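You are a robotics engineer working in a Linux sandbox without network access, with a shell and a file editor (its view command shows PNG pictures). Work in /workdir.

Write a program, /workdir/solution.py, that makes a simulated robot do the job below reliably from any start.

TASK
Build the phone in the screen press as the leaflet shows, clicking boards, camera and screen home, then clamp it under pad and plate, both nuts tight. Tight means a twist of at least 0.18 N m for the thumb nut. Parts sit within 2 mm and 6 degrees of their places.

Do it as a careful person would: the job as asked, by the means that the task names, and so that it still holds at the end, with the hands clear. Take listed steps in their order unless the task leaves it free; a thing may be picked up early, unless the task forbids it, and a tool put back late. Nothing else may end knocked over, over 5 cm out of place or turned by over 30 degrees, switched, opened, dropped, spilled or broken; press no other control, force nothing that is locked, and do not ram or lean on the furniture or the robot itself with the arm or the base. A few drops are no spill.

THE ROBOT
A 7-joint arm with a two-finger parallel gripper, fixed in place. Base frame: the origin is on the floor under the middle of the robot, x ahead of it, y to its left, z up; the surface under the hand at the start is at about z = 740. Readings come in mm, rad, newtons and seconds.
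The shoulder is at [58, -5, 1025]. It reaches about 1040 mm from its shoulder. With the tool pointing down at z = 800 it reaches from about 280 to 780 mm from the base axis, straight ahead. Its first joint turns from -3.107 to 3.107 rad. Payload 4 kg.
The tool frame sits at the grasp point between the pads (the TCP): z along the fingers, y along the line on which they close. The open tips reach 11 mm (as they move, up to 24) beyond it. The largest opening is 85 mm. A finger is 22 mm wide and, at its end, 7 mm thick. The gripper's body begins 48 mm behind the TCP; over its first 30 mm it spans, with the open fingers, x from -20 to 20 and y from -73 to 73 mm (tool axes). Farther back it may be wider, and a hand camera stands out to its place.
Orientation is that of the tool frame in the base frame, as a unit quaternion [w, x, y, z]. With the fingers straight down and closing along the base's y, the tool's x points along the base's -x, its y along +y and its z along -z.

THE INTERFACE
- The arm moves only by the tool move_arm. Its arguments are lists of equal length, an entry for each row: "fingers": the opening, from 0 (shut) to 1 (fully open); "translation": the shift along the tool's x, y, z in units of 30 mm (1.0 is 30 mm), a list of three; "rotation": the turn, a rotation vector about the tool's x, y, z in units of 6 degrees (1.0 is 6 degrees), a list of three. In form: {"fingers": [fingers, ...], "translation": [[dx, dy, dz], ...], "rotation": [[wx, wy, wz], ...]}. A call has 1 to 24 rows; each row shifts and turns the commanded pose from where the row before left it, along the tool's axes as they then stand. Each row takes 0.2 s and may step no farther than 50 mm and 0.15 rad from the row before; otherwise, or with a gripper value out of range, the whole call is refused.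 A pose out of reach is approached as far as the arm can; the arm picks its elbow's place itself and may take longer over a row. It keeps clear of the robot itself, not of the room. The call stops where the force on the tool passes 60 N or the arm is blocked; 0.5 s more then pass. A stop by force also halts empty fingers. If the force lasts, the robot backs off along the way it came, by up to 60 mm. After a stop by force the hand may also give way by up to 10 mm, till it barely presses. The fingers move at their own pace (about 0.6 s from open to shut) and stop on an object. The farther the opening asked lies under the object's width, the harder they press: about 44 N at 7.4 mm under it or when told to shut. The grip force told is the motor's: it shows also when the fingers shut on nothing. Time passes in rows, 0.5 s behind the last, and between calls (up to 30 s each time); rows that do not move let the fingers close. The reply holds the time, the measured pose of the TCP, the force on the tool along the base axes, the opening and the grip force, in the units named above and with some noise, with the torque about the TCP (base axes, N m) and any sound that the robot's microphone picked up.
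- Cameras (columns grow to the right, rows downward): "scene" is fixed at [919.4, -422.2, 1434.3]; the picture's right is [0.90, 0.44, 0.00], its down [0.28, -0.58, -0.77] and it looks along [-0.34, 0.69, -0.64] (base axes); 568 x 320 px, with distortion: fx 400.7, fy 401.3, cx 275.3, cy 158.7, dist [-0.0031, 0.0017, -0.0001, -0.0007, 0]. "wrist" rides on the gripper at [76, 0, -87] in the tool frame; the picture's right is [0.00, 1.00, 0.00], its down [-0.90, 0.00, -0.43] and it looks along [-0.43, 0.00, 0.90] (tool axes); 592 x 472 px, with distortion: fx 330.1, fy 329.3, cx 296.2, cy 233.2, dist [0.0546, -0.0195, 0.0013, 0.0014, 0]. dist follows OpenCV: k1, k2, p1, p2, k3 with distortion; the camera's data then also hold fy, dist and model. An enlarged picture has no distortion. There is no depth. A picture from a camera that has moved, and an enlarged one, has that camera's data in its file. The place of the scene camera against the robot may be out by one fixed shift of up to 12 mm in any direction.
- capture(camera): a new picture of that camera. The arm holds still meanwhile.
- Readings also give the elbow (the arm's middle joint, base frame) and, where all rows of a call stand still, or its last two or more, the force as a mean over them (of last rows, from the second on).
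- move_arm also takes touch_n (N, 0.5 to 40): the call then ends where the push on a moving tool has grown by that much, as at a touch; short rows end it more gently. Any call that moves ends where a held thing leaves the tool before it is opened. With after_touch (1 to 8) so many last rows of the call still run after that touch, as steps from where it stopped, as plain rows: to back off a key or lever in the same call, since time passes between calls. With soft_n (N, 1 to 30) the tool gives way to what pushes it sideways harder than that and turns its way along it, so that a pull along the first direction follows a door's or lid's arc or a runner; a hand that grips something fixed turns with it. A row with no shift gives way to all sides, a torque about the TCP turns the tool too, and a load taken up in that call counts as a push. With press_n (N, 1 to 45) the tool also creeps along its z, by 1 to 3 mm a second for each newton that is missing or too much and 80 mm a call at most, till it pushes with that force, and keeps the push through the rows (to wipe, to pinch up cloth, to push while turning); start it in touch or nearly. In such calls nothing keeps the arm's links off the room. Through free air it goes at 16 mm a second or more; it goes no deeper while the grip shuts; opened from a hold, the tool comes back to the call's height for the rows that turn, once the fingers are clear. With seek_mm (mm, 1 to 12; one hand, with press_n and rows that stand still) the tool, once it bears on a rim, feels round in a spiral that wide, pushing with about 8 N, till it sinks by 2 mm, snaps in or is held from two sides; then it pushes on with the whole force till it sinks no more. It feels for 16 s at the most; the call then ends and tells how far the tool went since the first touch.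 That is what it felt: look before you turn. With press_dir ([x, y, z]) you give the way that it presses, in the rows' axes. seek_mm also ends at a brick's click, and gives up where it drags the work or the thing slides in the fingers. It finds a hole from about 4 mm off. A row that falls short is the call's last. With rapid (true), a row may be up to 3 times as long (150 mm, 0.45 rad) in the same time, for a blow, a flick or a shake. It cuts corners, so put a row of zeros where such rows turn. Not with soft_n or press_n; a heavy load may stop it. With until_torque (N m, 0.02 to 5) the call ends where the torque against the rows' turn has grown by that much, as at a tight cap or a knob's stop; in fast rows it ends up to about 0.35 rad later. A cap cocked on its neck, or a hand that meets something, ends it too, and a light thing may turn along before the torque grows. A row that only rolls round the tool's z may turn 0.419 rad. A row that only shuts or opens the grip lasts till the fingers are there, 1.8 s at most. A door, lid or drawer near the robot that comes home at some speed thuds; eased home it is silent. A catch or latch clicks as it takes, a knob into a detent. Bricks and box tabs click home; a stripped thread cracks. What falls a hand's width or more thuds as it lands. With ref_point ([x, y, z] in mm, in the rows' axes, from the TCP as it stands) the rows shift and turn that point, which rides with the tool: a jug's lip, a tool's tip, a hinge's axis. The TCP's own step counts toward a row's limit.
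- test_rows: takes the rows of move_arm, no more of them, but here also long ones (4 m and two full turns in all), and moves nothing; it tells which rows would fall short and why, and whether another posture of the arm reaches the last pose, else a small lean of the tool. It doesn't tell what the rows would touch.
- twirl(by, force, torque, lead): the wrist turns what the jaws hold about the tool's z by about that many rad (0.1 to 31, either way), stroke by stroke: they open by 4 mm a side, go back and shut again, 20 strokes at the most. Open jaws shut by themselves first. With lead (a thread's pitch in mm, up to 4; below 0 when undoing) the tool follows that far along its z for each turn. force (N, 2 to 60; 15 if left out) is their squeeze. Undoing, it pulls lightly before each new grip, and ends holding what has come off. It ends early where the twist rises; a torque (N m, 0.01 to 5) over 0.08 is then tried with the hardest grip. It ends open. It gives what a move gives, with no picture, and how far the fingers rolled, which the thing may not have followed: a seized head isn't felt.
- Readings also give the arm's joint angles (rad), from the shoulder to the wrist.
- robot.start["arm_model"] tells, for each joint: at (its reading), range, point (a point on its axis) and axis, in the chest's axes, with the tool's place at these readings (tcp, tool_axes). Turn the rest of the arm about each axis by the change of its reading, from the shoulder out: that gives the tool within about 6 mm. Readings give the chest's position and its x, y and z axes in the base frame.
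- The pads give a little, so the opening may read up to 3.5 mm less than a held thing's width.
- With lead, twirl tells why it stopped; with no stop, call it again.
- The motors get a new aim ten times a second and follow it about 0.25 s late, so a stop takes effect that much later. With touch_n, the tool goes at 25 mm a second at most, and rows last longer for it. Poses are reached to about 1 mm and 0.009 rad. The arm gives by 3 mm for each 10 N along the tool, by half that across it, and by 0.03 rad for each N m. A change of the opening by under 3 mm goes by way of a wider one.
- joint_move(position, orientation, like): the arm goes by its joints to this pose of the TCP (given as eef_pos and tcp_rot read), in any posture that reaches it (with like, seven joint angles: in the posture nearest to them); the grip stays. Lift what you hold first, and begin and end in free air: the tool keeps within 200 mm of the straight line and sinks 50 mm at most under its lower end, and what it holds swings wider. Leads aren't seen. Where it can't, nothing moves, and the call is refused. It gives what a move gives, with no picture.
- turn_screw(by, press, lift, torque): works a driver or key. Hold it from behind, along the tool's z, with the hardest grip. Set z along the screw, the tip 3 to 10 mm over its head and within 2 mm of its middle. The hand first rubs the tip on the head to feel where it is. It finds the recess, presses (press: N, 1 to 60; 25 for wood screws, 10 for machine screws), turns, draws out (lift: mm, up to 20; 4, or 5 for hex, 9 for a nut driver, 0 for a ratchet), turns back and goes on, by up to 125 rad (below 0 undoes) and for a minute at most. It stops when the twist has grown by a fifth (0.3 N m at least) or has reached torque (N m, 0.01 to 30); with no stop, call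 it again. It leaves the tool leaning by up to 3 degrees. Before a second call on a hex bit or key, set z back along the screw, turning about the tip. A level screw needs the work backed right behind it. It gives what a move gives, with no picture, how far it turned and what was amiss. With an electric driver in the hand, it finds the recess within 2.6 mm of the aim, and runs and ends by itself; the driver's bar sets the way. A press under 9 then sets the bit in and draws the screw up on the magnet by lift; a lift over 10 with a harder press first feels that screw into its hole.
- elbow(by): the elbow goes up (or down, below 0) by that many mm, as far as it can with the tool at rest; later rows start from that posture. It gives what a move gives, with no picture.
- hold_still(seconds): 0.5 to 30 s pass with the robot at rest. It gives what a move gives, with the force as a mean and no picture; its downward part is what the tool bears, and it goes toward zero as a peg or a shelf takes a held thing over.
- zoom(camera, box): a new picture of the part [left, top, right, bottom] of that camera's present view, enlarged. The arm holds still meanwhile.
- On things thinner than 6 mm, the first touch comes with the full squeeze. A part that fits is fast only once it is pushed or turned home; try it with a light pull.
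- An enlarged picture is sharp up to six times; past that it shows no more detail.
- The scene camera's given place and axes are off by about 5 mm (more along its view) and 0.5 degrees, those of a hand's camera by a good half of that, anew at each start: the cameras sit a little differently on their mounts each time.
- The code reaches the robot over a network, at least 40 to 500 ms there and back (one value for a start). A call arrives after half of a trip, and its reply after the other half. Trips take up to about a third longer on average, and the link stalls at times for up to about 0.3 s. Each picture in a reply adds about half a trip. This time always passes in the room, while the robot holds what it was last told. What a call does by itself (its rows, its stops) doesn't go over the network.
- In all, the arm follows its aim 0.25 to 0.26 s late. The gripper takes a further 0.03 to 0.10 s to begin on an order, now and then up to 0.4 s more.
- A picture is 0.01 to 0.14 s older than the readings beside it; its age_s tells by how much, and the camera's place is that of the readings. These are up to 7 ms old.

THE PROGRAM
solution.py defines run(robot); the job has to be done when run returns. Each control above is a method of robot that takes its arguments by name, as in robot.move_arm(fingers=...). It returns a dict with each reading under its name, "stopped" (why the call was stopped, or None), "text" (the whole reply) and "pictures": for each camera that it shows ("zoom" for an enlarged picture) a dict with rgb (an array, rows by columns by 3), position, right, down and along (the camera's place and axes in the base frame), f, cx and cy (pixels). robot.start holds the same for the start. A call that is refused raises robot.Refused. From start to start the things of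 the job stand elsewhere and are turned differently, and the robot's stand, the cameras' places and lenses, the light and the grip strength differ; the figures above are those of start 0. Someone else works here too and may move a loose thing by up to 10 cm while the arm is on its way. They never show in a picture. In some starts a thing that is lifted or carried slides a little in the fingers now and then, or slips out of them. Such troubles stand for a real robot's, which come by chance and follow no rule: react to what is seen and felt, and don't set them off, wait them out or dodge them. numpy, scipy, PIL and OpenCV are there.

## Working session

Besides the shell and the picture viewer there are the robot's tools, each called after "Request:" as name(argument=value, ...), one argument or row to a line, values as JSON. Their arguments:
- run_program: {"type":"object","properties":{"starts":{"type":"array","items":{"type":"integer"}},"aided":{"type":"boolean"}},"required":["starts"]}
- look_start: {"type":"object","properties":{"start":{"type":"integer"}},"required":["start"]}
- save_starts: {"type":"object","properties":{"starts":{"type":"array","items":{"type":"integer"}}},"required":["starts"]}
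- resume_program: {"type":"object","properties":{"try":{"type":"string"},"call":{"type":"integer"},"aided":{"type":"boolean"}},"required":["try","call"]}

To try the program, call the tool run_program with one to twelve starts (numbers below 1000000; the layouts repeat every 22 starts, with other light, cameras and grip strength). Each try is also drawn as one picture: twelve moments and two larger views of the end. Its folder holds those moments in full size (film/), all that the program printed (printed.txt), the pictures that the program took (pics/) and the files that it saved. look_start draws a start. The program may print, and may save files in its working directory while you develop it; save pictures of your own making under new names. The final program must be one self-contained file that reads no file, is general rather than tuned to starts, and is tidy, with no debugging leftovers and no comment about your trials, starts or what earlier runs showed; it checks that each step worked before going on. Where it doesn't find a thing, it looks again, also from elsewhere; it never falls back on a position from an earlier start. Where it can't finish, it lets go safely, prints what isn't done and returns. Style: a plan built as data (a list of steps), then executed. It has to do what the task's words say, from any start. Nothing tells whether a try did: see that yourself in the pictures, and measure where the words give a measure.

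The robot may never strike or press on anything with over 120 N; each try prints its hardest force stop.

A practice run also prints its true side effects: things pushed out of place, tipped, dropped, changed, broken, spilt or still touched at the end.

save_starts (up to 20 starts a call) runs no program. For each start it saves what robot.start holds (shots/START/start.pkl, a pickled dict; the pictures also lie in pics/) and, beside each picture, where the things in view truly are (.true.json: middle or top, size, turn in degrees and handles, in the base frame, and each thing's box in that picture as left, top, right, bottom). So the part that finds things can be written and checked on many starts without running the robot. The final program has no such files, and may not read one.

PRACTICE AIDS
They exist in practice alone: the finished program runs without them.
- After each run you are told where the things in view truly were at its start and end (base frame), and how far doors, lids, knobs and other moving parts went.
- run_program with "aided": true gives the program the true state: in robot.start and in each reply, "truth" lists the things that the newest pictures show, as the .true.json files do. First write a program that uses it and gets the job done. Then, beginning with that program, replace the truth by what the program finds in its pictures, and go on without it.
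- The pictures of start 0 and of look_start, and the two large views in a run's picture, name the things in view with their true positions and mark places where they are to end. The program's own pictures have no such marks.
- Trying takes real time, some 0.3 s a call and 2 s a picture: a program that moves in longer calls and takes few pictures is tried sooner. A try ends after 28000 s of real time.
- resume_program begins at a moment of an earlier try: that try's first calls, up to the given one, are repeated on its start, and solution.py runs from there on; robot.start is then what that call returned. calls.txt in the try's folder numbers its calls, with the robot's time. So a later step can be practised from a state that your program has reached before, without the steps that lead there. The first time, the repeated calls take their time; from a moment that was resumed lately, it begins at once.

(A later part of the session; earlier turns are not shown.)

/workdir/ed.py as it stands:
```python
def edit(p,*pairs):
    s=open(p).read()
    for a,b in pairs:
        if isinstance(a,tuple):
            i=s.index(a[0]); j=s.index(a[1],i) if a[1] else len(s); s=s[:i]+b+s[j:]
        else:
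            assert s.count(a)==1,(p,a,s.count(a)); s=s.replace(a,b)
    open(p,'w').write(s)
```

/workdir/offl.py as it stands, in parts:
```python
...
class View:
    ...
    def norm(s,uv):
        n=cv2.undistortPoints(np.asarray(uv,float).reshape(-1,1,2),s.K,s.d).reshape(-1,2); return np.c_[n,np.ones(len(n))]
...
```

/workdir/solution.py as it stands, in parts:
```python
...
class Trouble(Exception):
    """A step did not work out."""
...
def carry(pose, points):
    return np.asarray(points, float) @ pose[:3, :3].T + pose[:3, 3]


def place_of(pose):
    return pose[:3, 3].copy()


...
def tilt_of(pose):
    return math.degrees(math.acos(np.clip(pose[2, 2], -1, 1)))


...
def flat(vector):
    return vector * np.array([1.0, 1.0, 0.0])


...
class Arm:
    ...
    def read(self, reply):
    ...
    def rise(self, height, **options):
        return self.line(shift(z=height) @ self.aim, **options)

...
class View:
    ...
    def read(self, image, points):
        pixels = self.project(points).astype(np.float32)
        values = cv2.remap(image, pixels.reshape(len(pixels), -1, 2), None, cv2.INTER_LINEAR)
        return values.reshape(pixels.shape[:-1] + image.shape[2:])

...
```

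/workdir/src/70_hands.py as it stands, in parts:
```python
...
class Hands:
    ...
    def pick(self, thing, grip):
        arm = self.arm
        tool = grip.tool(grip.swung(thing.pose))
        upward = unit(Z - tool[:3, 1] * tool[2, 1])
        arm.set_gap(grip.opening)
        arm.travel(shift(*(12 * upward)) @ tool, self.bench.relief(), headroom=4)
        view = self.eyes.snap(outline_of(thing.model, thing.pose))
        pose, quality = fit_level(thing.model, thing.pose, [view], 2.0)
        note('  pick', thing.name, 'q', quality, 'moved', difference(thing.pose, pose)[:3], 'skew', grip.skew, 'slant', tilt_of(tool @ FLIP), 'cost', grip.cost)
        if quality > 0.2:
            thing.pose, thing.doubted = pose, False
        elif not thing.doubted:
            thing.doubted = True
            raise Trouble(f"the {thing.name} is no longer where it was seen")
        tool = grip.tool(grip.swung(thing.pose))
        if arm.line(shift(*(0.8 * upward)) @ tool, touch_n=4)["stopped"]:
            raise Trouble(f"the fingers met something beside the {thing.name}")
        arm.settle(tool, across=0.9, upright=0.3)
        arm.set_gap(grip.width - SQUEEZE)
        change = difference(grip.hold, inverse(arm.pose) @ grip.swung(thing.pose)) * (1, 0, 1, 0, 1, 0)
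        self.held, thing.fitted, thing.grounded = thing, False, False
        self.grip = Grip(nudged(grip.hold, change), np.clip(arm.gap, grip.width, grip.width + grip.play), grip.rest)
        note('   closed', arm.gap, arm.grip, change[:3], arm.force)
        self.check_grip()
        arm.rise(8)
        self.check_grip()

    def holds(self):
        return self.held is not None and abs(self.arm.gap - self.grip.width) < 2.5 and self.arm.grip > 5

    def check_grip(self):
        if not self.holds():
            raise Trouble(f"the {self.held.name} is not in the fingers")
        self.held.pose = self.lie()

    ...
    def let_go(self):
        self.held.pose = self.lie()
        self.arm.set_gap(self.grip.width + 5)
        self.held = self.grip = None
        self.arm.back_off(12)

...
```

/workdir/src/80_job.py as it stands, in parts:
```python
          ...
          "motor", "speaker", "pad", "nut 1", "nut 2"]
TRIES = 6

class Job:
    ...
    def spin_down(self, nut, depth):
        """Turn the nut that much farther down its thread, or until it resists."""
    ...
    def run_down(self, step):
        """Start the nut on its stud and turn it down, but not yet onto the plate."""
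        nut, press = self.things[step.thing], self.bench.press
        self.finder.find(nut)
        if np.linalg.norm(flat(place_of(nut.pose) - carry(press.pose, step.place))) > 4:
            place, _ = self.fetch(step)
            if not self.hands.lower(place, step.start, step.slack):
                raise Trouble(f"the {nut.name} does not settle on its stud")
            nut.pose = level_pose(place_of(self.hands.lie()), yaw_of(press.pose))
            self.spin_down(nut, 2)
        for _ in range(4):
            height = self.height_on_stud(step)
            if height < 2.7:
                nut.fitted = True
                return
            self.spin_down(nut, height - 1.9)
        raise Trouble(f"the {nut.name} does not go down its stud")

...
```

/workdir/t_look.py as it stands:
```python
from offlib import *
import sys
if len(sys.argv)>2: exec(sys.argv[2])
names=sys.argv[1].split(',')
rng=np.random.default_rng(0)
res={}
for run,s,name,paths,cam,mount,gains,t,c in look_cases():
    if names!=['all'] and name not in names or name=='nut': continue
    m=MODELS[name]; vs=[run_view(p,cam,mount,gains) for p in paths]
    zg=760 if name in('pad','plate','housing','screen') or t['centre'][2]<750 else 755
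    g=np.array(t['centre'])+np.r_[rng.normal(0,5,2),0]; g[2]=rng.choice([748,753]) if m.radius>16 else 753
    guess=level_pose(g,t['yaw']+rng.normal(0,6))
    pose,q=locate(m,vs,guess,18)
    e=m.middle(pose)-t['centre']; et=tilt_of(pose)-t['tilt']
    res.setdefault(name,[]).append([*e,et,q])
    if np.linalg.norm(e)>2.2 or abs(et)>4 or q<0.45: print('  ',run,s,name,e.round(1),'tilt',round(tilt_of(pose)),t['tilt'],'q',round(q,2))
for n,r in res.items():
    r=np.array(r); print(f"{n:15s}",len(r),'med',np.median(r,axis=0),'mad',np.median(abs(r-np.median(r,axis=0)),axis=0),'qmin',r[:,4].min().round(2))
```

```bash
cd /workdir && python - <<'EOF'
from ed import edit
edit('src/80_job.py',
("TRIES = 6","TRIES = 10"),
('''        if np.linalg.norm(flat(place_of(nut.pose) - carry(press.pose, step.place))) > 4:
''','''        miss = place_of(nut.pose) - carry(press.pose, step.place)
        if np.linalg.norm(flat(miss)) > 4 or miss[2] > -1.0 or tilt_of(nut.pose) > 15:
'''),
("self.spin_down(nut, 2)","self.spin_down(nut, 2.5)"),
)
edit('src/70_hands.py',
('''        arm.rise(8)
        self.check_grip()
''','''        if arm.rise(8, touch_n=7)["stopped"] and self.holds():
            self.let_go()
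            raise Trouble(f"the {thing.name} is caught on something")
        self.check_grip()
'''))
EOF
cat > t_fake.py <<'EOF'
import ast,sys,builtins
src=open('/workdir/solution.py').read(); tree=ast.parse(src)
names={n.id for n in ast.walk(tree) if isinstance(n,ast.Name) and isinstance(n.ctx,ast.Load)}
defs={n.id for n in ast.walk(tree) if isinstance(n,ast.Name) and isinstance(n.ctx,ast.Store)}|{n.name for n in ast.walk(tree) if isinstance(n,(ast.FunctionDef,ast.ClassDef))}|{n.arg for n in ast.walk(tree) if isinstance(n,ast.arg)}|{(a.asname or a.name) for n in ast.walk(tree) if isinstance(n,(ast.Import,ast.ImportFrom)) for a in n.names}|{n.name for n in ast.walk(tree) if isinstance(n,ast.ExceptHandler)}
attrs={n.attr for n in ast.walk(tree) if isinstance(n,ast.Attribute)}
print('undefined',names-defs-set(dir(builtins)))
print('unused',defs-names-attrs-{None})
meths={n.name for n in ast.walk(tree) if isinstance(n,ast.FunctionDef)}|{n.attr for n in ast.walk(tree) if isinstance(n,ast.Attribute) and isinstance(n.ctx,ast.Store)}|{n.target.id for n in ast.walk(tree) if isinstance(n,ast.AnnAssign)}
own={n.attr for n in ast.walk(tree) if isinstance(n,ast.Attribute) and (isinstance(n.value,ast.Name) and n.value.id in('self','arm','hands','bench','eyes','job','step','grip','thing','nut','view','model') or isinstance(n.value,ast.Attribute) and n.value.attr in('arm','hands','bench','eyes','finder','model','grip'))}
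print('unknown attrs',own-meths)
EOF
./build.sh && python t_fake.py && python t_look.py pad,housing,camera
```

```text
2147 solution.py
undefined set()
unused {'__getattr__', 'seat', 'run_down', '_', '__str__', 'tighten'}
unknown attrs {'DRUMS', 'RIMS'}
housing         17 med [-0.05 -0.34 -0.29  0.23  0.85] mad [0.22 0.25 0.22 0.07 0.05] qmin 0.58
camera          17 med [-0.32 -0.1  -0.24  1.61  0.9 ] mad [0.18 0.41 0.24 0.21 0.01] qmin 0.74
pad             15 med [-0.15 -0.75 -0.69  0.3   0.96] mad [0.38 0.19 0.14 0.11 0.02] qmin 0.83
```

Request:
run_program(
  starts=[22,23,24,25,26,27,28,29,30,31],
  aided=true,
)

```text
start 22: the program ran to its end; ended at 42 s after 51 calls; force stops 0; side effects: none; picture: runs/021_start22/film.png
truly, at the start (base frame, mm): phone housing middle [537.0, 453.0, 749.0], turned -45.0 degrees; card reader middle [721.0, 7.0, 756.0], turned -45.0 degrees; loudspeaker middle [707.0, 99.0, 756.0], turned -45.0 degrees; vibration motor middle [742.0, 64.0, 756.0], turned -45.0 degrees; phone battery middle [438.0, 437.0, 758.0], turned 47.0 degrees; foam pad middle [902.0, 181.0, 749.0], turned 26.0 degrees; pressure plate middle [555.0, 180.0, 757.0], turned -45.0 degrees; main board middle [494.0, 354.0, 758.0], turned 127.0 degrees; charging board middle [651.0, 78.0, 756.0], turned -45.0 degrees; selfie camera middle [686.0, 42.0, 756.0], turned -45.0 degrees; new screen middle [475.0, 390.0, 753.0], turned -45.0 degrees; thumb nut middle [693.0, -53.0, 752.0], turned 141.0 degrees; thumb nut middle [672.0, 373.0, 754.0], turned -174.0 degrees; blue job board middle [619.0, 244.0, 746.0], turned -45.0 degrees; screen press middle [647.0, 272.0, 773.0], turned -45.0 degrees
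truly, at the end (base frame, mm): phone housing middle [537.0, 453.0, 749.0], turned -45.0 degrees; card reader middle [721.0, 7.0, 756.0], turned -45.0 degrees; loudspeaker middle [707.0, 99.0, 756.0], turned -45.0 degrees; vibration motor middle [742.0, 64.0, 756.0], turned -45.0 degrees; phone battery middle [438.0, 437.0, 758.0], turned 47.0 degrees; foam pad middle [902.0, 181.0, 749.0], turned 26.0 degrees; pressure plate middle [555.0, 180.0, 757.0], turned -45.0 degrees; main board middle [494.0, 354.0, 758.0], turned 127.0 degrees; charging board middle [651.0, 78.0, 756.0], turned -45.0 degrees; selfie camera middle [686.0, 42.0, 756.0], turned -45.0 degrees; new screen middle [475.0, 390.0, 753.0], turned -45.0 degrees; thumb nut middle [693.0, -53.0, 752.0], turned 141.0 degrees; thumb nut middle [672.0, 373.0, 754.0], turned -174.0 degrees
rist"))["pictures"]["wrist"]
              ~~~~~~~~~~~~~^^^^^^^^^^^^^^^^^^^^^^^^^^^^^^^^^^^^
  File "solution.py", line 224, in read
    w, x, y, z = reply["tcp_rot"]
                 ~~~~~^^^^^^^^^^^
KeyError: 'tcp_rot'

== get bearings t=33 calls=40 pics=16
get bearings: 'tcp_rot'
Traceback (most recent call last):
  File "solution.py", line 2083, in attempt
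    action(*arguments)
    ~~~~~~^^^^^^^^^^^^
  File "solution.py", line 1824, in get_bearings
    self.finder.get_bearings()
    ~~~~~~~~~~~~~~~~~~~~~~~~^^
  File "solution.py", line 1322, in get_bearings
    survey = self.survey()
  File "solution.py", line 1281, in survey
    views = [eyes.overview(*carry(guess @ inverse(PRESS_ON_BOARD), station)) for station in SURVEY]
             ~~~~~~~~~~~~~^^^^^^^^^^^^^^^^^^^^^^^^^^^^^^^^^^^^^^^^^^^^^^^^^^
  File "solution.py", line 1209, in overview
    return self.snap()
           ~~~~~~~~~^^
  File "solution.py", line 1183, in snap
    picture = self.arm.read(self.robot.capture(camera="wrist"))["pictures"]["wrist"]
              ~~~~~~~~~~~~~^^^^^^^^^^^^^^^^^^^^^^^^^^^^^^^^^^^^
  File "solution.py", line 224, in read
    w, x, y, z = reply["tcp_rot"]
                 ~~~~~^^^^^^^^^^^
KeyError: 'tcp_rot'

== get bearings t=37 calls=45 pics=18
get bearings: 'tcp_rot'
Traceback (most recent call last):
  File "solution.py", line 2083, in attempt
    action(*arguments)
    ~~~~~~^^^^^^^^^^^^
  File "solution.py", line 1824, in get_bearings
    self.finder.get_bearings()
    ~~~~~~~~~~~~~~~~~~~~~~~~^^
  File "solution.py", line 1322, in get_bearings
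    survey = self.survey()
  File "solution.py", line 1281, in survey
    views = [eyes.overview(*carry(guess @ inverse(PRESS_ON_BOARD), station)) for station in SURVEY]
             ~~~~~~~~~~~~~^^^^^^^^^^^^^^^^^^^^^^^^^^^^^^^^^^^^^^^^^^^^^^^^^^
  File "solution.py", line 1209, in overview
    return self.snap()
           ~~~~~~~~~^^
  File "solution.py", line 1183, in snap
    picture = self.arm.read(self.robot.capture(camera="wrist"))["pictures"]["wrist"]
              ~~~~~~~~~~~~~^^^^^^^^^^^^^^^^^^^^^^^^^^^^^^^^^^^^
  File "solution.py", line 224, in read
    w, x, y, z = reply["tcp_rot"]
                 ~~~~~^^^^^^^^^^^
KeyError: 'tcp_rot'

Not done: get bearings, seat (housing), seat (main board), seat (card reader), seat (camera), seat (charging board), seat (motor), seat (speaker), seat (battery), seat (screen), seat (pad), seat (plate), run down (nut 1), run down (nut 2), tighten
t=42 calls=51 pics=20

start 23: the program ran to its end; ended at 46 s after 51 calls; force stops 0; side effects: none; picture: runs/021_start23/film.png
truly, at the start (base frame, mm): phone housing middle [248.0, 372.0, 749.0], turned -119.0 degrees; card reader middle [651.0, 7.0, 756.0], turned -45.0 degrees; loudspeaker middle [636.0, 99.0, 756.0], turned -45.0 degrees; vibration motor middle [672.0, 64.0, 756.0], turned -45.0 degrees; phone battery middle [386.0, 383.0, 758.0], turned 82.0 degrees; foam pad middle [841.0, 84.0, 749.0], turned -72.0 degrees; pressure plate middle [484.0, 180.0, 757.0], turned -45.0 degrees; main board middle [366.0, 505.0, 748.0], turned 7.0 degrees; charging board middle [580.0, 78.0, 756.0], turned -45.0 degrees; selfie camera middle [615.0, 42.0, 756.0], turned -45.0 degrees; new screen middle [404.0, 390.0, 753.0], turned -45.0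 degrees; thumb nut middle [523.0, 14.0, 748.0], turned 129.0 degrees; thumb nut middle [466.0, 76.0, 748.0], turned 127.0 degrees; blue job board middle [548.0, 244.0, 746.0], turned -45.0 degrees; screen press middle [576.0, 272.0, 773.0], turned -45.0 degrees
truly, at the end (base frame, mm): phone housing middle [248.0, 372.0, 749.0], turned -119.0 degrees; card reader middle [651.0, 7.0, 756.0], turned -45.0 degrees; loudspeaker middle [636.0, 99.0, 756.0], turned -45.0 degrees; vibration motor middle [672.0, 64.0, 756.0], turned -45.0 degrees; phone battery middle [386.0, 383.0, 758.0], turned 82.0 degrees; foam pad middle [841.0, 84.0, 749.0], turned -72.0 degrees; pressure plate middle [484.0, 180.0, 757.0], turned -45.0 degrees; main board middle [366.0, 505.0, 748.0], turned 7.0 degrees; charging board middle [580.0, 78.0, 756.0], turned -45.0 degrees; selfie camera middle [615.0, 42.0, 756.0], turned -45.0 degrees; new screen middle [404.0, 390.0, 753.0], turned -45.0 degrees; thumb nut middle [523.0, 14.0, 748.0], turned 129.0 degrees; thumb nut middle [466.0, 76.0, 748.0], turned 127.0 degrees
rist"))["pictures"]["wrist"]
              ~~~~~~~~~~~~~^^^^^^^^^^^^^^^^^^^^^^^^^^^^^^^^^^^^
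  File "solution.py", line 224, in read
    w, x, y, z = reply["tcp_rot"]
                 ~~~~~^^^^^^^^^^^
KeyError: 'tcp_rot'

== get bearings t=36 calls=40 pics=16
get bearings: 'tcp_rot'
Traceback (most recent call last):
  File "solution.py", line 2083, in attempt
    action(*arguments)
    ~~~~~~^^^^^^^^^^^^
  File "solution.py", line 1824, in get_bearings
    self.finder.get_bearings()
    ~~~~~~~~~~~~~~~~~~~~~~~~^^
  File "solution.py", line 1322, in get_bearings
    survey = self.survey()
  File "solution.py", line 1281, in survey
    views = [eyes.overview(*carry(guess @ inverse(PRESS_ON_BOARD), station)) for station in SURVEY]
             ~~~~~~~~~~~~~^^^^^^^^^^^^^^^^^^^^^^^^^^^^^^^^^^^^^^^^^^^^^^^^^^
  File "solution.py", line 1209, in overview
    return self.snap()
           ~~~~~~~~~^^
  File "solution.py", line 1183, in snap
    picture = self.arm.read(self.robot.capture(camera="wrist"))["pictures"]["wrist"]
              ~~~~~~~~~~~~~^^^^^^^^^^^^^^^^^^^^^^^^^^^^^^^^^^^^
  File "solution.py", line 224, in read
    w, x, y, z = reply["tcp_rot"]
                 ~~~~~^^^^^^^^^^^
KeyError: 'tcp_rot'

== get bearings t=40 calls=45 pics=18
get bearings: 'tcp_rot'
Traceback (most recent call last):
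  File "solution.py", line 2083, in attempt
    action(*arguments)
    ~~~~~~^^^^^^^^^^^^
  File "solution.py", line 1824, in get_bearings
    self.finder.get_bearings()
    ~~~~~~~~~~~~~~~~~~~~~~~~^^
  File "solution.py", line 1322, in get_bearings
    survey = self.survey()
  File "solution.py", line 1281, in survey
    views = [eyes.overview(*carry(guess @ inverse(PRESS_ON_BOARD), station)) for station in SURVEY]
             ~~~~~~~~~~~~~^^^^^^^^^^^^^^^^^^^^^^^^^^^^^^^^^^^^^^^^^^^^^^^^^^
  File "solution.py", line 1209, in overview
    return self.snap()
           ~~~~~~~~~^^
  File "solution.py", line 1183, in snap
    picture = self.arm.read(self.robot.capture(camera="wrist"))["pictures"]["wrist"]
              ~~~~~~~~~~~~~^^^^^^^^^^^^^^^^^^^^^^^^^^^^^^^^^^^^
  File "solution.py", line 224, in read
    w, x, y, z = reply["tcp_rot"]
                 ~~~~~^^^^^^^^^^^
KeyError: 'tcp_rot'

Not done: get bearings, seat (housing), seat (main board), seat (card reader), seat (camera), seat (charging board), seat (motor), seat (speaker), seat (battery), seat (screen), seat (pad), seat (plate), run down (nut 1), run down (nut 2), tighten
t=46 calls=51 pics=20

start 24: the program ran to its end; ended at 38 s after 51 calls; force stops 0; side effects: none; picture: runs/021_start24/film.png
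truly, at the start (base frame, mm): phone housing middle [467.0, 453.0, 749.0], turned -45.0 degrees; card reader middle [651.0, 7.0, 756.0], turned -45.0 degrees; loudspeaker middle [636.0, 99.0, 756.0], turned -45.0 degrees; vibration motor middle [672.0, 64.0, 756.0], turned -45.0 degrees; phone battery middle [392.0, 468.0, 756.0], turned -115.0 degrees; foam pad middle [854.0, 124.0, 750.0], turned 1.0 degrees; pressure plate middle [484.0, 180.0, 757.0], turned -45.0 degrees; main board middle [447.0, 358.0, 758.0], turned -164.0 degrees; charging board middle [580.0, 78.0, 756.0], turned -45.0 degrees; selfie camera middle [615.0, 42.0, 756.0], turned -45.0 degrees; new screen middle [404.0, 390.0, 753.0], turned -45.0 degrees; thumb nut middle [598.0, 7.0, 754.0], turned -149.0 degrees; thumb nut middle [678.0, 320.0, 752.0], turned -14.0 degrees; blue job board middle [548.0, 244.0, 746.0], turned -45.0 degrees; screen press middle [576.0, 272.0, 773.0], turned -45.0 degrees
truly, at the end (base frame, mm): phone housing middle [467.0, 453.0, 749.0], turned -45.0 degrees; card reader middle [651.0, 7.0, 756.0], turned -45.0 degrees; loudspeaker middle [636.0, 99.0, 756.0], turned -45.0 degrees; vibration motor middle [672.0, 64.0, 756.0], turned -45.0 degrees; phone battery middle [392.0, 468.0, 756.0], turned -115.0 degrees; foam pad middle [854.0, 124.0, 750.0], turned 1.0 degrees; pressure plate middle [484.0, 180.0, 757.0], turned -45.0 degrees; main board middle [447.0, 358.0, 758.0], turned -164.0 degrees; charging board middle [580.0, 78.0, 756.0], turned -45.0 degrees; selfie camera middle [615.0, 42.0, 756.0], turned -45.0 degrees; new screen middle [404.0, 390.0, 753.0], turned -45.0 degrees; thumb nut middle [598.0, 7.0, 754.0], turned -149.0 degrees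; thumb nut middle [678.0, 320.0, 752.0], turned -14.0 degrees
rist"))["pictures"]["wrist"]
              ~~~~~~~~~~~~~^^^^^^^^^^^^^^^^^^^^^^^^^^^^^^^^^^^^
  File "solution.py", line 224, in read
    w, x, y, z = reply["tcp_rot"]
                 ~~~~~^^^^^^^^^^^
KeyError: 'tcp_rot'

== get bearings t=30 calls=40 pics=16
get bearings: 'tcp_rot'
Traceback (most recent call last):
  File "solution.py", line 2083, in attempt
    action(*arguments)
    ~~~~~~^^^^^^^^^^^^
  File "solution.py", line 1824, in get_bearings
    self.finder.get_bearings()
    ~~~~~~~~~~~~~~~~~~~~~~~~^^
  File "solution.py", line 1322, in get_bearings
    survey = self.survey()
  File "solution.py", line 1281, in survey
    views = [eyes.overview(*carry(guess @ inverse(PRESS_ON_BOARD), station)) for station in SURVEY]
             ~~~~~~~~~~~~~^^^^^^^^^^^^^^^^^^^^^^^^^^^^^^^^^^^^^^^^^^^^^^^^^^
  File "solution.py", line 1209, in overview
    return self.snap()
           ~~~~~~~~~^^
  File "solution.py", line 1183, in snap
    picture = self.arm.read(self.robot.capture(camera="wrist"))["pictures"]["wrist"]
              ~~~~~~~~~~~~~^^^^^^^^^^^^^^^^^^^^^^^^^^^^^^^^^^^^
  File "solution.py", line 224, in read
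    w, x, y, z = reply["tcp_rot"]
                 ~~~~~^^^^^^^^^^^
KeyError: 'tcp_rot'

== get bearings t=34 calls=45 pics=18
get bearings: 'tcp_rot'
Traceback (most recent call last):
  File "solution.py", line 2083, in attempt
    action(*arguments)
    ~~~~~~^^^^^^^^^^^^
  File "solution.py", line 1824, in get_bearings
    self.finder.get_bearings()
    ~~~~~~~~~~~~~~~~~~~~~~~~^^
  File "solution.py", line 1322, in get_bearings
    survey = self.survey()
  File "solution.py", line 1281, in survey
    views = [eyes.overview(*carry(guess @ inverse(PRESS_ON_BOARD), station)) for station in SURVEY]
             ~~~~~~~~~~~~~^^^^^^^^^^^^^^^^^^^^^^^^^^^^^^^^^^^^^^^^^^^^^^^^^^
  File "solution.py", line 1209, in overview
    return self.snap()
           ~~~~~~~~~^^
  File "solution.py", line 1183, in snap
    picture = self.arm.read(self.robot.capture(camera="wrist"))["pictures"]["wrist"]
              ~~~~~~~~~~~~~^^^^^^^^^^^^^^^^^^^^^^^^^^^^^^^^^^^^
  File "solution.py", line 224, in read
    w, x, y, z = reply["tcp_rot"]
                 ~~~~~^^^^^^^^^^^
KeyError: 'tcp_rot'

Not done: get bearings, seat (housing), seat (main board), seat (card reader), seat (camera), seat (charging board), seat (motor), seat (speaker), seat (battery), seat (screen), seat (pad), seat (plate), run down (nut 1), run down (nut 2), tighten
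t=38 calls=51 pics=20

start 25: the program ran to its end; ended at 53 s after 53 calls; force stops 0; side effects: none; picture: runs/021_start25/film.png
truly, at the start (base frame, mm): phone housing middle [467.0, 453.0, 749.0], turned -45.0 degrees; card reader middle [651.0, 7.0, 756.0], turned -45.0 degrees; loudspeaker middle [636.0, 99.0, 756.0], turned -45.0 degrees; vibration motor middle [672.0, 64.0, 756.0], turned -45.0 degrees; phone battery middle [407.0, 428.0, 758.0], turned 169.0 degrees; foam pad middle [747.0, 184.0, 750.0], turned 111.0 degrees; pressure plate middle [484.0, 180.0, 757.0], turned -45.0 degrees; main board middle [309.0, 270.0, 747.0], turned 163.0 degrees; charging board middle [580.0, 78.0, 756.0], turned -45.0 degrees; selfie camera middle [615.0, 42.0, 756.0], turned -45.0 degrees; new screen middle [404.0, 390.0, 753.0], turned -45.0 degrees; thumb nut middle [414.0, 128.0, 748.0], turned -112.0 degrees; thumb nut middle [612.0, -63.0, 748.0], turned -162.0 degrees
truly, at the end (base frame, mm): phone housing middle [467.0, 453.0, 749.0], turned -45.0 degrees; card reader middle [651.0, 7.0, 756.0], turned -45.0 degrees; loudspeaker middle [636.0, 99.0, 756.0], turned -45.0 degrees; vibration motor middle [672.0, 64.0, 756.0], turned -45.0 degrees; phone battery middle [407.0, 428.0, 758.0], turned 169.0 degrees; foam pad middle [747.0, 184.0, 750.0], turned 111.0 degrees; pressure plate middle [484.0, 180.0, 757.0], turned -45.0 degrees; main board middle [309.0, 270.0, 747.0], turned 163.0 degrees; charging board middle [580.0, 78.0, 756.0], turned -45.0 degrees; selfie camera middle [615.0, 42.0, 756.0], turned -45.0 degrees; new screen middle [404.0, 390.0, 753.0], turned -45.0 degrees; thumb nut middle [414.0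, 128.0, 748.0], turned -112.0 degrees; thumb nut middle [612.0, -63.0, 748.0], turned -162.0 degrees
rist"))["pictures"]["wrist"]
              ~~~~~~~~~~~~~^^^^^^^^^^^^^^^^^^^^^^^^^^^^^^^^^^^^
  File "solution.py", line 224, in read
    w, x, y, z = reply["tcp_rot"]
                 ~~~~~^^^^^^^^^^^
KeyError: 'tcp_rot'

== get bearings t=44 calls=42 pics=16
get bearings: 'tcp_rot'
Traceback (most recent call last):
  File "solution.py", line 2083, in attempt
    action(*arguments)
    ~~~~~~^^^^^^^^^^^^
  File "solution.py", line 1824, in get_bearings
    self.finder.get_bearings()
    ~~~~~~~~~~~~~~~~~~~~~~~~^^
  File "solution.py", line 1322, in get_bearings
    survey = self.survey()
  File "solution.py", line 1281, in survey
    views = [eyes.overview(*carry(guess @ inverse(PRESS_ON_BOARD), station)) for station in SURVEY]
             ~~~~~~~~~~~~~^^^^^^^^^^^^^^^^^^^^^^^^^^^^^^^^^^^^^^^^^^^^^^^^^^
  File "solution.py", line 1209, in overview
    return self.snap()
           ~~~~~~~~~^^
  File "solution.py", line 1183, in snap
    picture = self.arm.read(self.robot.capture(camera="wrist"))["pictures"]["wrist"]
              ~~~~~~~~~~~~~^^^^^^^^^^^^^^^^^^^^^^^^^^^^^^^^^^^^
  File "solution.py", line 224, in read
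    w, x, y, z = reply["tcp_rot"]
                 ~~~~~^^^^^^^^^^^
KeyError: 'tcp_rot'

== get bearings t=48 calls=47 pics=18
get bearings: 'tcp_rot'
Traceback (most recent call last):
  File "solution.py", line 2083, in attempt
    action(*arguments)
    ~~~~~~^^^^^^^^^^^^
  File "solution.py", line 1824, in get_bearings
    self.finder.get_bearings()
    ~~~~~~~~~~~~~~~~~~~~~~~~^^
  File "solution.py", line 1322, in get_bearings
    survey = self.survey()
  File "solution.py", line 1281, in survey
    views = [eyes.overview(*carry(guess @ inverse(PRESS_ON_BOARD), station)) for station in SURVEY]
             ~~~~~~~~~~~~~^^^^^^^^^^^^^^^^^^^^^^^^^^^^^^^^^^^^^^^^^^^^^^^^^^
  File "solution.py", line 1209, in overview
    return self.snap()
           ~~~~~~~~~^^
  File "solution.py", line 1183, in snap
    picture = self.arm.read(self.robot.capture(camera="wrist"))["pictures"]["wrist"]
              ~~~~~~~~~~~~~^^^^^^^^^^^^^^^^^^^^^^^^^^^^^^^^^^^^
  File "solution.py", line 224, in read
    w, x, y, z = reply["tcp_rot"]
                 ~~~~~^^^^^^^^^^^
KeyError: 'tcp_rot'

Not done: get bearings, seat (housing), seat (main board), seat (card reader), seat (camera), seat (charging board), seat (motor), seat (speaker), seat (battery), seat (screen), seat (pad), seat (plate), run down (nut 1), run down (nut 2), tighten
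t=53 calls=53 pics=20

start 26: the program ran to its end; ended at 51 s after 51 calls; force stops 0; side effects: none; picture: runs/021_start26/film.png
truly, at the start (base frame, mm): phone housing middle [467.0, 523.0, 749.0], turned -45.0 degrees; card reader middle [651.0, 78.0, 756.0], turned -45.0 degrees; loudspeaker middle [636.0, 170.0, 756.0], turned -45.0 degrees; vibration motor middle [672.0, 134.0, 756.0], turned -45.0 degrees; phone battery middle [351.0, 329.0, 751.0], turned -15.0 degrees; foam pad middle [849.0, 203.0, 750.0], turned -123.0 degrees; pressure plate middle [484.0, 251.0, 757.0], turned -45.0 degrees; main board middle [210.0, 491.0, 743.0], turned -43.0 degrees; charging board middle [580.0, 148.0, 756.0], turned -45.0 degrees; selfie camera middle [615.0, 113.0, 756.0], turned -45.0 degrees; new screen middle [404.0, 461.0, 753.0], turned -45.0 degrees; thumb nut middle [651.0, 215.0, 754.0], turned -88.0 degrees; thumb nut middle [780.0, 293.0, 751.0], turned -167.0 degrees; blue job board middle [548.0, 315.0, 746.0], turned -45.0 degrees; screen press middle [576.0, 343.0, 773.0], turned -45.0 degrees
truly, at the end (base frame, mm): phone housing middle [467.0, 523.0, 749.0], turned -45.0 degrees; card reader middle [651.0, 78.0, 756.0], turned -45.0 degrees; loudspeaker middle [636.0, 170.0, 756.0], turned -45.0 degrees; vibration motor middle [672.0, 134.0, 756.0], turned -45.0 degrees; phone battery middle [351.0, 329.0, 751.0], turned -15.0 degrees; foam pad middle [849.0, 203.0, 750.0], turned -123.0 degrees; pressure plate middle [484.0, 251.0, 757.0], turned -45.0 degrees; main board middle [210.0, 491.0, 743.0], turned -43.0 degrees; charging board middle [580.0, 148.0, 756.0], turned -45.0 degrees; selfie camera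 middle [615.0, 113.0, 756.0], turned -45.0 degrees; new screen middle [404.0, 461.0, 753.0], turned -45.0 degrees; thumb nut middle [651.0, 215.0, 754.0], turned -88.0 degrees; thumb nut middle [780.0, 293.0, 751.0], turned -167.0 degrees
rist"))["pictures"]["wrist"]
              ~~~~~~~~~~~~~^^^^^^^^^^^^^^^^^^^^^^^^^^^^^^^^^^^^
  File "solution.py", line 224, in read
    w, x, y, z = reply["tcp_rot"]
                 ~~~~~^^^^^^^^^^^
KeyError: 'tcp_rot'

== get bearings t=41 calls=40 pics=16
get bearings: 'tcp_rot'
Traceback (most recent call last):
  File "solution.py", line 2083, in attempt
    action(*arguments)
    ~~~~~~^^^^^^^^^^^^
  File "solution.py", line 1824, in get_bearings
    self.finder.get_bearings()
    ~~~~~~~~~~~~~~~~~~~~~~~~^^
  File "solution.py", line 1322, in get_bearings
    survey = self.survey()
  File "solution.py", line 1281, in survey
    views = [eyes.overview(*carry(guess @ inverse(PRESS_ON_BOARD), station)) for station in SURVEY]
             ~~~~~~~~~~~~~^^^^^^^^^^^^^^^^^^^^^^^^^^^^^^^^^^^^^^^^^^^^^^^^^^
  File "solution.py", line 1209, in overview
    return self.snap()
           ~~~~~~~~~^^
  File "solution.py", line 1183, in snap
    picture = self.arm.read(self.robot.capture(camera="wrist"))["pictures"]["wrist"]
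              ~~~~~~~~~~~~~^^^^^^^^^^^^^^^^^^^^^^^^^^^^^^^^^^^^
  File "solution.py", line 224, in read
    w, x, y, z = reply["tcp_rot"]
                 ~~~~~^^^^^^^^^^^
KeyError: 'tcp_rot'

== get bearings t=46 calls=45 pics=18
get bearings: 'tcp_rot'
Traceback (most recent call last):
  File "solution.py", line 2083, in attempt
    action(*arguments)
    ~~~~~~^^^^^^^^^^^^
  File "solution.py", line 1824, in get_bearings
    self.finder.get_bearings()
    ~~~~~~~~~~~~~~~~~~~~~~~~^^
  File "solution.py", line 1322, in get_bearings
    survey = self.survey()
  File "solution.py", line 1281, in survey
    views = [eyes.overview(*carry(guess @ inverse(PRESS_ON_BOARD), station)) for station in SURVEY]
             ~~~~~~~~~~~~~^^^^^^^^^^^^^^^^^^^^^^^^^^^^^^^^^^^^^^^^^^^^^^^^^^
  File "solution.py", line 1209, in overview
    return self.snap()
           ~~~~~~~~~^^
  File "solution.py", line 1183, in snap
    picture = self.arm.read(self.robot.capture(camera="wrist"))["pictures"]["wrist"]
              ~~~~~~~~~~~~~^^^^^^^^^^^^^^^^^^^^^^^^^^^^^^^^^^^^
  File "solution.py", line 224, in read
    w, x, y, z = reply["tcp_rot"]
                 ~~~~~^^^^^^^^^^^
KeyError: 'tcp_rot'

Not done: get bearings, seat (housing), seat (main board), seat (card reader), seat (camera), seat (charging board), seat (motor), seat (speaker), seat (battery), seat (screen), seat (pad), seat (plate), run down (nut 1), run down (nut 2), tighten
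t=51 calls=51 pics=20

start 27: the program ran to its end; ended at 45 s after 51 calls; force stops 0; side effects: none; picture: runs/021_start27/film.png
truly, at the start (base frame, mm): phone housing middle [254.0, 563.0, 746.0], turned 40.0 degrees; card reader middle [651.0, 149.0, 756.0], turned -45.0 degrees; loudspeaker middle [636.0, 240.0, 756.0], turned -45.0 degrees; vibration motor middle [672.0, 205.0, 756.0], turned -45.0 degrees; phone battery middle [425.0, 549.0, 758.0], turned -61.0 degrees; foam pad middle [813.0, 204.0, 749.0], turned -141.0 degrees; pressure plate middle [484.0, 322.0, 757.0], turned -45.0 degrees; main board middle [685.0, 309.0, 749.0], turned -53.0 degrees; charging board middle [580.0, 219.0, 756.0], turned -45.0 degrees; selfie camera middle [615.0, 184.0, 756.0], turned -45.0 degrees; new screen middle [404.0, 532.0, 753.0], turned -45.0 degrees; thumb nut middle [853.0, 345.0, 748.0], turned -103.0 degrees; thumb nut middle [717.0, 346.0, 754.0], turned 46.0 degrees; blue job board middle [548.0, 385.0, 746.0], turned -45.0 degrees; screen press middle [576.0, 414.0, 773.0], turned -45.0 degrees
truly, at the end (base frame, mm): phone housing middle [254.0, 563.0, 746.0], turned 40.0 degrees; card reader middle [651.0, 149.0, 756.0], turned -45.0 degrees; loudspeaker middle [636.0, 240.0, 756.0], turned -45.0 degrees; vibration motor middle [672.0, 205.0, 756.0], turned -45.0 degrees; phone battery middle [425.0, 549.0, 758.0], turned -61.0 degrees; foam pad middle [813.0, 204.0, 749.0], turned -141.0 degrees; pressure plate middle [484.0, 322.0, 757.0], turned -45.0 degrees; main board middle [685.0, 309.0, 749.0], turned -53.0 degrees; charging board middle [580.0, 219.0, 756.0], turned -45.0 degrees; selfie camera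 middle [615.0, 184.0, 756.0], turned -45.0 degrees; new screen middle [404.0, 532.0, 753.0], turned -45.0 degrees; thumb nut middle [853.0, 345.0, 748.0], turned -103.0 degrees; thumb nut middle [717.0, 346.0, 754.0], turned 46.0 degrees
y, z = reply["tcp_rot"]
                 ~~~~~^^^^^^^^^^^
KeyError: 'tcp_rot'

== get bearings t=38 calls=40 pics=16
get bearings: 'tcp_rot'
Traceback (most recent call last):
  File "solution.py", line 2083, in attempt
    action(*arguments)
    ~~~~~~^^^^^^^^^^^^
  File "solution.py", line 1824, in get_bearings
    self.finder.get_bearings()
    ~~~~~~~~~~~~~~~~~~~~~~~~^^
  File "solution.py", line 1322, in get_bearings
    survey = self.survey()
  File "solution.py", line 1281, in survey
    views = [eyes.overview(*carry(guess @ inverse(PRESS_ON_BOARD), station)) for station in SURVEY]
             ~~~~~~~~~~~~~^^^^^^^^^^^^^^^^^^^^^^^^^^^^^^^^^^^^^^^^^^^^^^^^^^
  File "solution.py", line 1209, in overview
    return self.snap()
           ~~~~~~~~~^^
  File "solution.py", line 1183, in snap
    picture = self.arm.read(self.robot.capture(camera="wrist"))["pictures"]["wrist"]
              ~~~~~~~~~~~~~^^^^^^^^^^^^^^^^^^^^^^^^^^^^^^^^^^^^
  File "solution.py", line 224, in read
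    w, x, y, z = reply["tcp_rot"]
                 ~~~~~^^^^^^^^^^^
KeyError: 'tcp_rot'

== get bearings t=41 calls=45 pics=18
get bearings: 'tcp_rot'
Traceback (most recent call last):
  File "solution.py", line 2083, in attempt
    action(*arguments)
    ~~~~~~^^^^^^^^^^^^
  File "solution.py", line 1824, in get_bearings
    self.finder.get_bearings()
    ~~~~~~~~~~~~~~~~~~~~~~~~^^
  File "solution.py", line 1322, in get_bearings
    survey = self.survey()
  File "solution.py", line 1281, in survey
    views = [eyes.overview(*carry(guess @ inverse(PRESS_ON_BOARD), station)) for station in SURVEY]
             ~~~~~~~~~~~~~^^^^^^^^^^^^^^^^^^^^^^^^^^^^^^^^^^^^^^^^^^^^^^^^^^
  File "solution.py", line 1209, in overview
    return self.snap()
           ~~~~~~~~~^^
  File "solution.py", line 1183, in snap
    picture = self.arm.read(self.robot.capture(camera="wrist"))["pictures"]["wrist"]
              ~~~~~~~~~~~~~^^^^^^^^^^^^^^^^^^^^^^^^^^^^^^^^^^^^
  File "solution.py", line 224, in read
    w, x, y, z = reply["tcp_rot"]
                 ~~~~~^^^^^^^^^^^
KeyError: 'tcp_rot'

    ! 51 out of reach, approached as far as the arm can: row 1 (row 1: joint 6 at its end (1 is at the shoulder); short by 7.0 mm and 0.0 rad)
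Not done: get bearings, seat (housing), seat (main board), seat (card reader), seat (camera), seat (charging board), seat (motor), seat (speaker), seat (battery), seat (screen), seat (pad), seat (plate), run down (nut 1), run down (nut 2), tighten
t=45 calls=51 pics=20

start 28: the program ran to its end; ended at 48 s after 51 calls; force stops 0; side effects: none; picture: runs/021_start28/film.png
truly, at the start (base frame, mm): phone housing middle [502.0, 559.0, 749.0], turned -45.0 degrees; card reader middle [686.0, 113.0, 756.0], turned -45.0 degrees; loudspeaker middle [672.0, 205.0, 756.0], turned -45.0 degrees; vibration motor middle [707.0, 170.0, 756.0], turned -45.0 degrees; phone battery middle [356.0, 349.0, 746.0], turned 109.0 degrees; foam pad middle [854.0, 256.0, 750.0], turned -137.0 degrees; pressure plate middle [520.0, 286.0, 757.0], turned -45.0 degrees; main board middle [490.0, 612.0, 754.0], turned -74.0 degrees; charging board middle [615.0, 184.0, 756.0], turned -45.0 degrees; selfie camera middle [651.0, 148.0, 756.0], turned -45.0 degrees; new screen middle [440.0, 496.0, 753.0], turned -45.0 degrees; thumb nut middle [709.0, 17.0, 752.0], turned -166.0 degrees; thumb nut middle [672.0, 455.0, 754.0], turned 1.0 degrees; blue job board middle [583.0, 350.0, 746.0], turned -45.0 degrees; screen press middle [612.0, 378.0, 773.0], turned -45.0 degrees
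truly, at the end (base frame, mm): phone housing middle [502.0, 559.0, 749.0], turned -45.0 degrees; card reader middle [686.0, 113.0, 756.0], turned -45.0 degrees; loudspeaker middle [672.0, 205.0, 756.0], turned -45.0 degrees; vibration motor middle [707.0, 170.0, 756.0], turned -45.0 degrees; phone battery middle [356.0, 349.0, 746.0], turned 109.0 degrees; foam pad middle [854.0, 256.0, 750.0], turned -137.0 degrees; pressure plate middle [520.0, 286.0, 757.0], turned -45.0 degrees; main board middle [490.0, 612.0, 754.0], turned -74.0 degrees; charging board middle [615.0, 184.0, 756.0], turned -45.0 degrees; selfie camera middle [651.0, 148.0, 756.0], turned -45.0 degrees; new screen middle [440.0, 496.0, 753.0], turned -45.0 degrees; thumb nut middle [709.0, 17.0, 752.0], turned -166.0 degrees; thumb nut middle [672.0, 455.0, 754.0], turned 1.0 degrees
, z = reply["tcp_rot"]
                 ~~~~~^^^^^^^^^^^
KeyError: 'tcp_rot'

== get bearings t=38 calls=40 pics=16
get bearings: 'tcp_rot'
Traceback (most recent call last):
  File "solution.py", line 2083, in attempt
    action(*arguments)
    ~~~~~~^^^^^^^^^^^^
  File "solution.py", line 1824, in get_bearings
    self.finder.get_bearings()
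    ~~~~~~~~~~~~~~~~~~~~~~~~^^
  File "solution.py", line 1322, in get_bearings
    survey = self.survey()
  File "solution.py", line 1281, in survey
    views = [eyes.overview(*carry(guess @ inverse(PRESS_ON_BOARD), station)) for station in SURVEY]
             ~~~~~~~~~~~~~^^^^^^^^^^^^^^^^^^^^^^^^^^^^^^^^^^^^^^^^^^^^^^^^^^
  File "solution.py", line 1209, in overview
    return self.snap()
           ~~~~~~~~~^^
  File "solution.py", line 1183, in snap
    picture = self.arm.read(self.robot.capture(camera="wrist"))["pictures"]["wrist"]
              ~~~~~~~~~~~~~^^^^^^^^^^^^^^^^^^^^^^^^^^^^^^^^^^^^
  File "solution.py", line 224, in read
    w, x, y, z = reply["tcp_rot"]
                 ~~~~~^^^^^^^^^^^
KeyError: 'tcp_rot'

== get bearings t=42 calls=45 pics=18
get bearings: 'tcp_rot'
Traceback (most recent call last):
  File "solution.py", line 2083, in attempt
    action(*arguments)
    ~~~~~~^^^^^^^^^^^^
  File "solution.py", line 1824, in get_bearings
    self.finder.get_bearings()
    ~~~~~~~~~~~~~~~~~~~~~~~~^^
  File "solution.py", line 1322, in get_bearings
    survey = self.survey()
  File "solution.py", line 1281, in survey
    views = [eyes.overview(*carry(guess @ inverse(PRESS_ON_BOARD), station)) for station in SURVEY]
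             ~~~~~~~~~~~~~^^^^^^^^^^^^^^^^^^^^^^^^^^^^^^^^^^^^^^^^^^^^^^^^^^
  File "solution.py", line 1209, in overview
    return self.snap()
           ~~~~~~~~~^^
  File "solution.py", line 1183, in snap
    picture = self.arm.read(self.robot.capture(camera="wrist"))["pictures"]["wrist"]
              ~~~~~~~~~~~~~^^^^^^^^^^^^^^^^^^^^^^^^^^^^^^^^^^^^
  File "solution.py", line 224, in read
    w, x, y, z = reply["tcp_rot"]
                 ~~~~~^^^^^^^^^^^
KeyError: 'tcp_rot'

    ! 51 out of reach, approached as far as the arm can: row 1 (row 1: joint 6 at its end (1 is at the shoulder); short by 11.0 mm and 0.0 rad)
Not done: get bearings, seat (housing), seat (main board), seat (card reader), seat (camera), seat (charging board), seat (motor), seat (speaker), seat (battery), seat (screen), seat (pad), seat (plate), run down (nut 1), run down (nut 2), tighten
t=48 calls=51 pics=20

start 29: the program ran to its end; ended at 59 s after 51 calls; force stops 0; side effects: none; picture: runs/021_start29/film.png
truly, at the start (base frame, mm): phone housing middle [396.0, 594.0, 749.0], turned -45.0 degrees; card reader middle [580.0, 148.0, 756.0], turned -45.0 degrees; loudspeaker middle [566.0, 240.0, 756.0], turned -45.0 degrees; vibration motor middle [601.0, 205.0, 756.0], turned -45.0 degrees; phone battery middle [374.0, 262.0, 746.0], turned 48.0 degrees; foam pad middle [562.0, 64.0, 744.0], turned 138.0 degrees; pressure plate middle [414.0, 322.0, 757.0], turned -45.0 degrees; main board middle [447.0, 580.0, 754.0], turned 22.0 degrees; charging board middle [509.0, 219.0, 756.0], turned -45.0 degrees; selfie camera middle [544.0, 184.0, 756.0], turned -45.0 degrees; new screen middle [334.0, 532.0, 753.0], turned -45.0 degrees; thumb nut middle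 [564.0, 494.0, 754.0], turned 113.0 degrees; thumb nut middle [707.0, 142.0, 748.0], turned -94.0 degrees; blue job board middle [477.0, 385.0, 746.0], turned -45.0 degrees; screen press middle [506.0, 414.0, 773.0], turned -45.0 degrees
truly, at the end (base frame, mm): phone housing middle [396.0, 594.0, 749.0], turned -45.0 degrees; card reader middle [580.0, 148.0, 756.0], turned -45.0 degrees; loudspeaker middle [566.0, 240.0, 756.0], turned -45.0 degrees; vibration motor middle [601.0, 205.0, 756.0], turned -45.0 degrees; phone battery middle [374.0, 262.0, 746.0], turned 48.0 degrees; foam pad middle [562.0, 64.0, 744.0], turned 138.0 degrees; pressure plate middle [414.0, 322.0, 757.0], turned -45.0 degrees; main board middle [447.0, 580.0, 754.0], turned 22.0 degrees; charging board middle [509.0, 219.0, 756.0], turned -45.0 degrees; selfie camera middle [544.0, 184.0, 756.0], turned -45.0 degrees; new screen middle [334.0, 532.0, 753.0], turned -45.0 degrees; thumb nut middle [564.0, 494.0, 754.0], turned 113.0 degrees; thumb nut middle [707.0, 142.0, 748.0], turned -94.0 degrees
, z = reply["tcp_rot"]
                 ~~~~~^^^^^^^^^^^
KeyError: 'tcp_rot'

== get bearings t=46 calls=40 pics=16
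get bearings: 'tcp_rot'
Traceback (most recent call last):
  File "solution.py", line 2083, in attempt
    action(*arguments)
    ~~~~~~^^^^^^^^^^^^
  File "solution.py", line 1824, in get_bearings
    self.finder.get_bearings()
    ~~~~~~~~~~~~~~~~~~~~~~~~^^
  File "solution.py", line 1322, in get_bearings
    survey = self.survey()
  File "solution.py", line 1281, in survey
    views = [eyes.overview(*carry(guess @ inverse(PRESS_ON_BOARD), station)) for station in SURVEY]
             ~~~~~~~~~~~~~^^^^^^^^^^^^^^^^^^^^^^^^^^^^^^^^^^^^^^^^^^^^^^^^^^
  File "solution.py", line 1209, in overview
    return self.snap()
           ~~~~~~~~~^^
  File "solution.py", line 1183, in snap
    picture = self.arm.read(self.robot.capture(camera="wrist"))["pictures"]["wrist"]
              ~~~~~~~~~~~~~^^^^^^^^^^^^^^^^^^^^^^^^^^^^^^^^^^^^
  File "solution.py", line 224, in read
    w, x, y, z = reply["tcp_rot"]
                 ~~~~~^^^^^^^^^^^
KeyError: 'tcp_rot'

== get bearings t=53 calls=45 pics=18
get bearings: 'tcp_rot'
Traceback (most recent call last):
  File "solution.py", line 2083, in attempt
    action(*arguments)
    ~~~~~~^^^^^^^^^^^^
  File "solution.py", line 1824, in get_bearings
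    self.finder.get_bearings()
    ~~~~~~~~~~~~~~~~~~~~~~~~^^
  File "solution.py", line 1322, in get_bearings
    survey = self.survey()
  File "solution.py", line 1281, in survey
    views = [eyes.overview(*carry(guess @ inverse(PRESS_ON_BOARD), station)) for station in SURVEY]
             ~~~~~~~~~~~~~^^^^^^^^^^^^^^^^^^^^^^^^^^^^^^^^^^^^^^^^^^^^^^^^^^
  File "solution.py", line 1209, in overview
    return self.snap()
           ~~~~~~~~~^^
  File "solution.py", line 1183, in snap
    picture = self.arm.read(self.robot.capture(camera="wrist"))["pictures"]["wrist"]
              ~~~~~~~~~~~~~^^^^^^^^^^^^^^^^^^^^^^^^^^^^^^^^^^^^
  File "solution.py", line 224, in read
    w, x, y, z = reply["tcp_rot"]
                 ~~~~~^^^^^^^^^^^
KeyError: 'tcp_rot'

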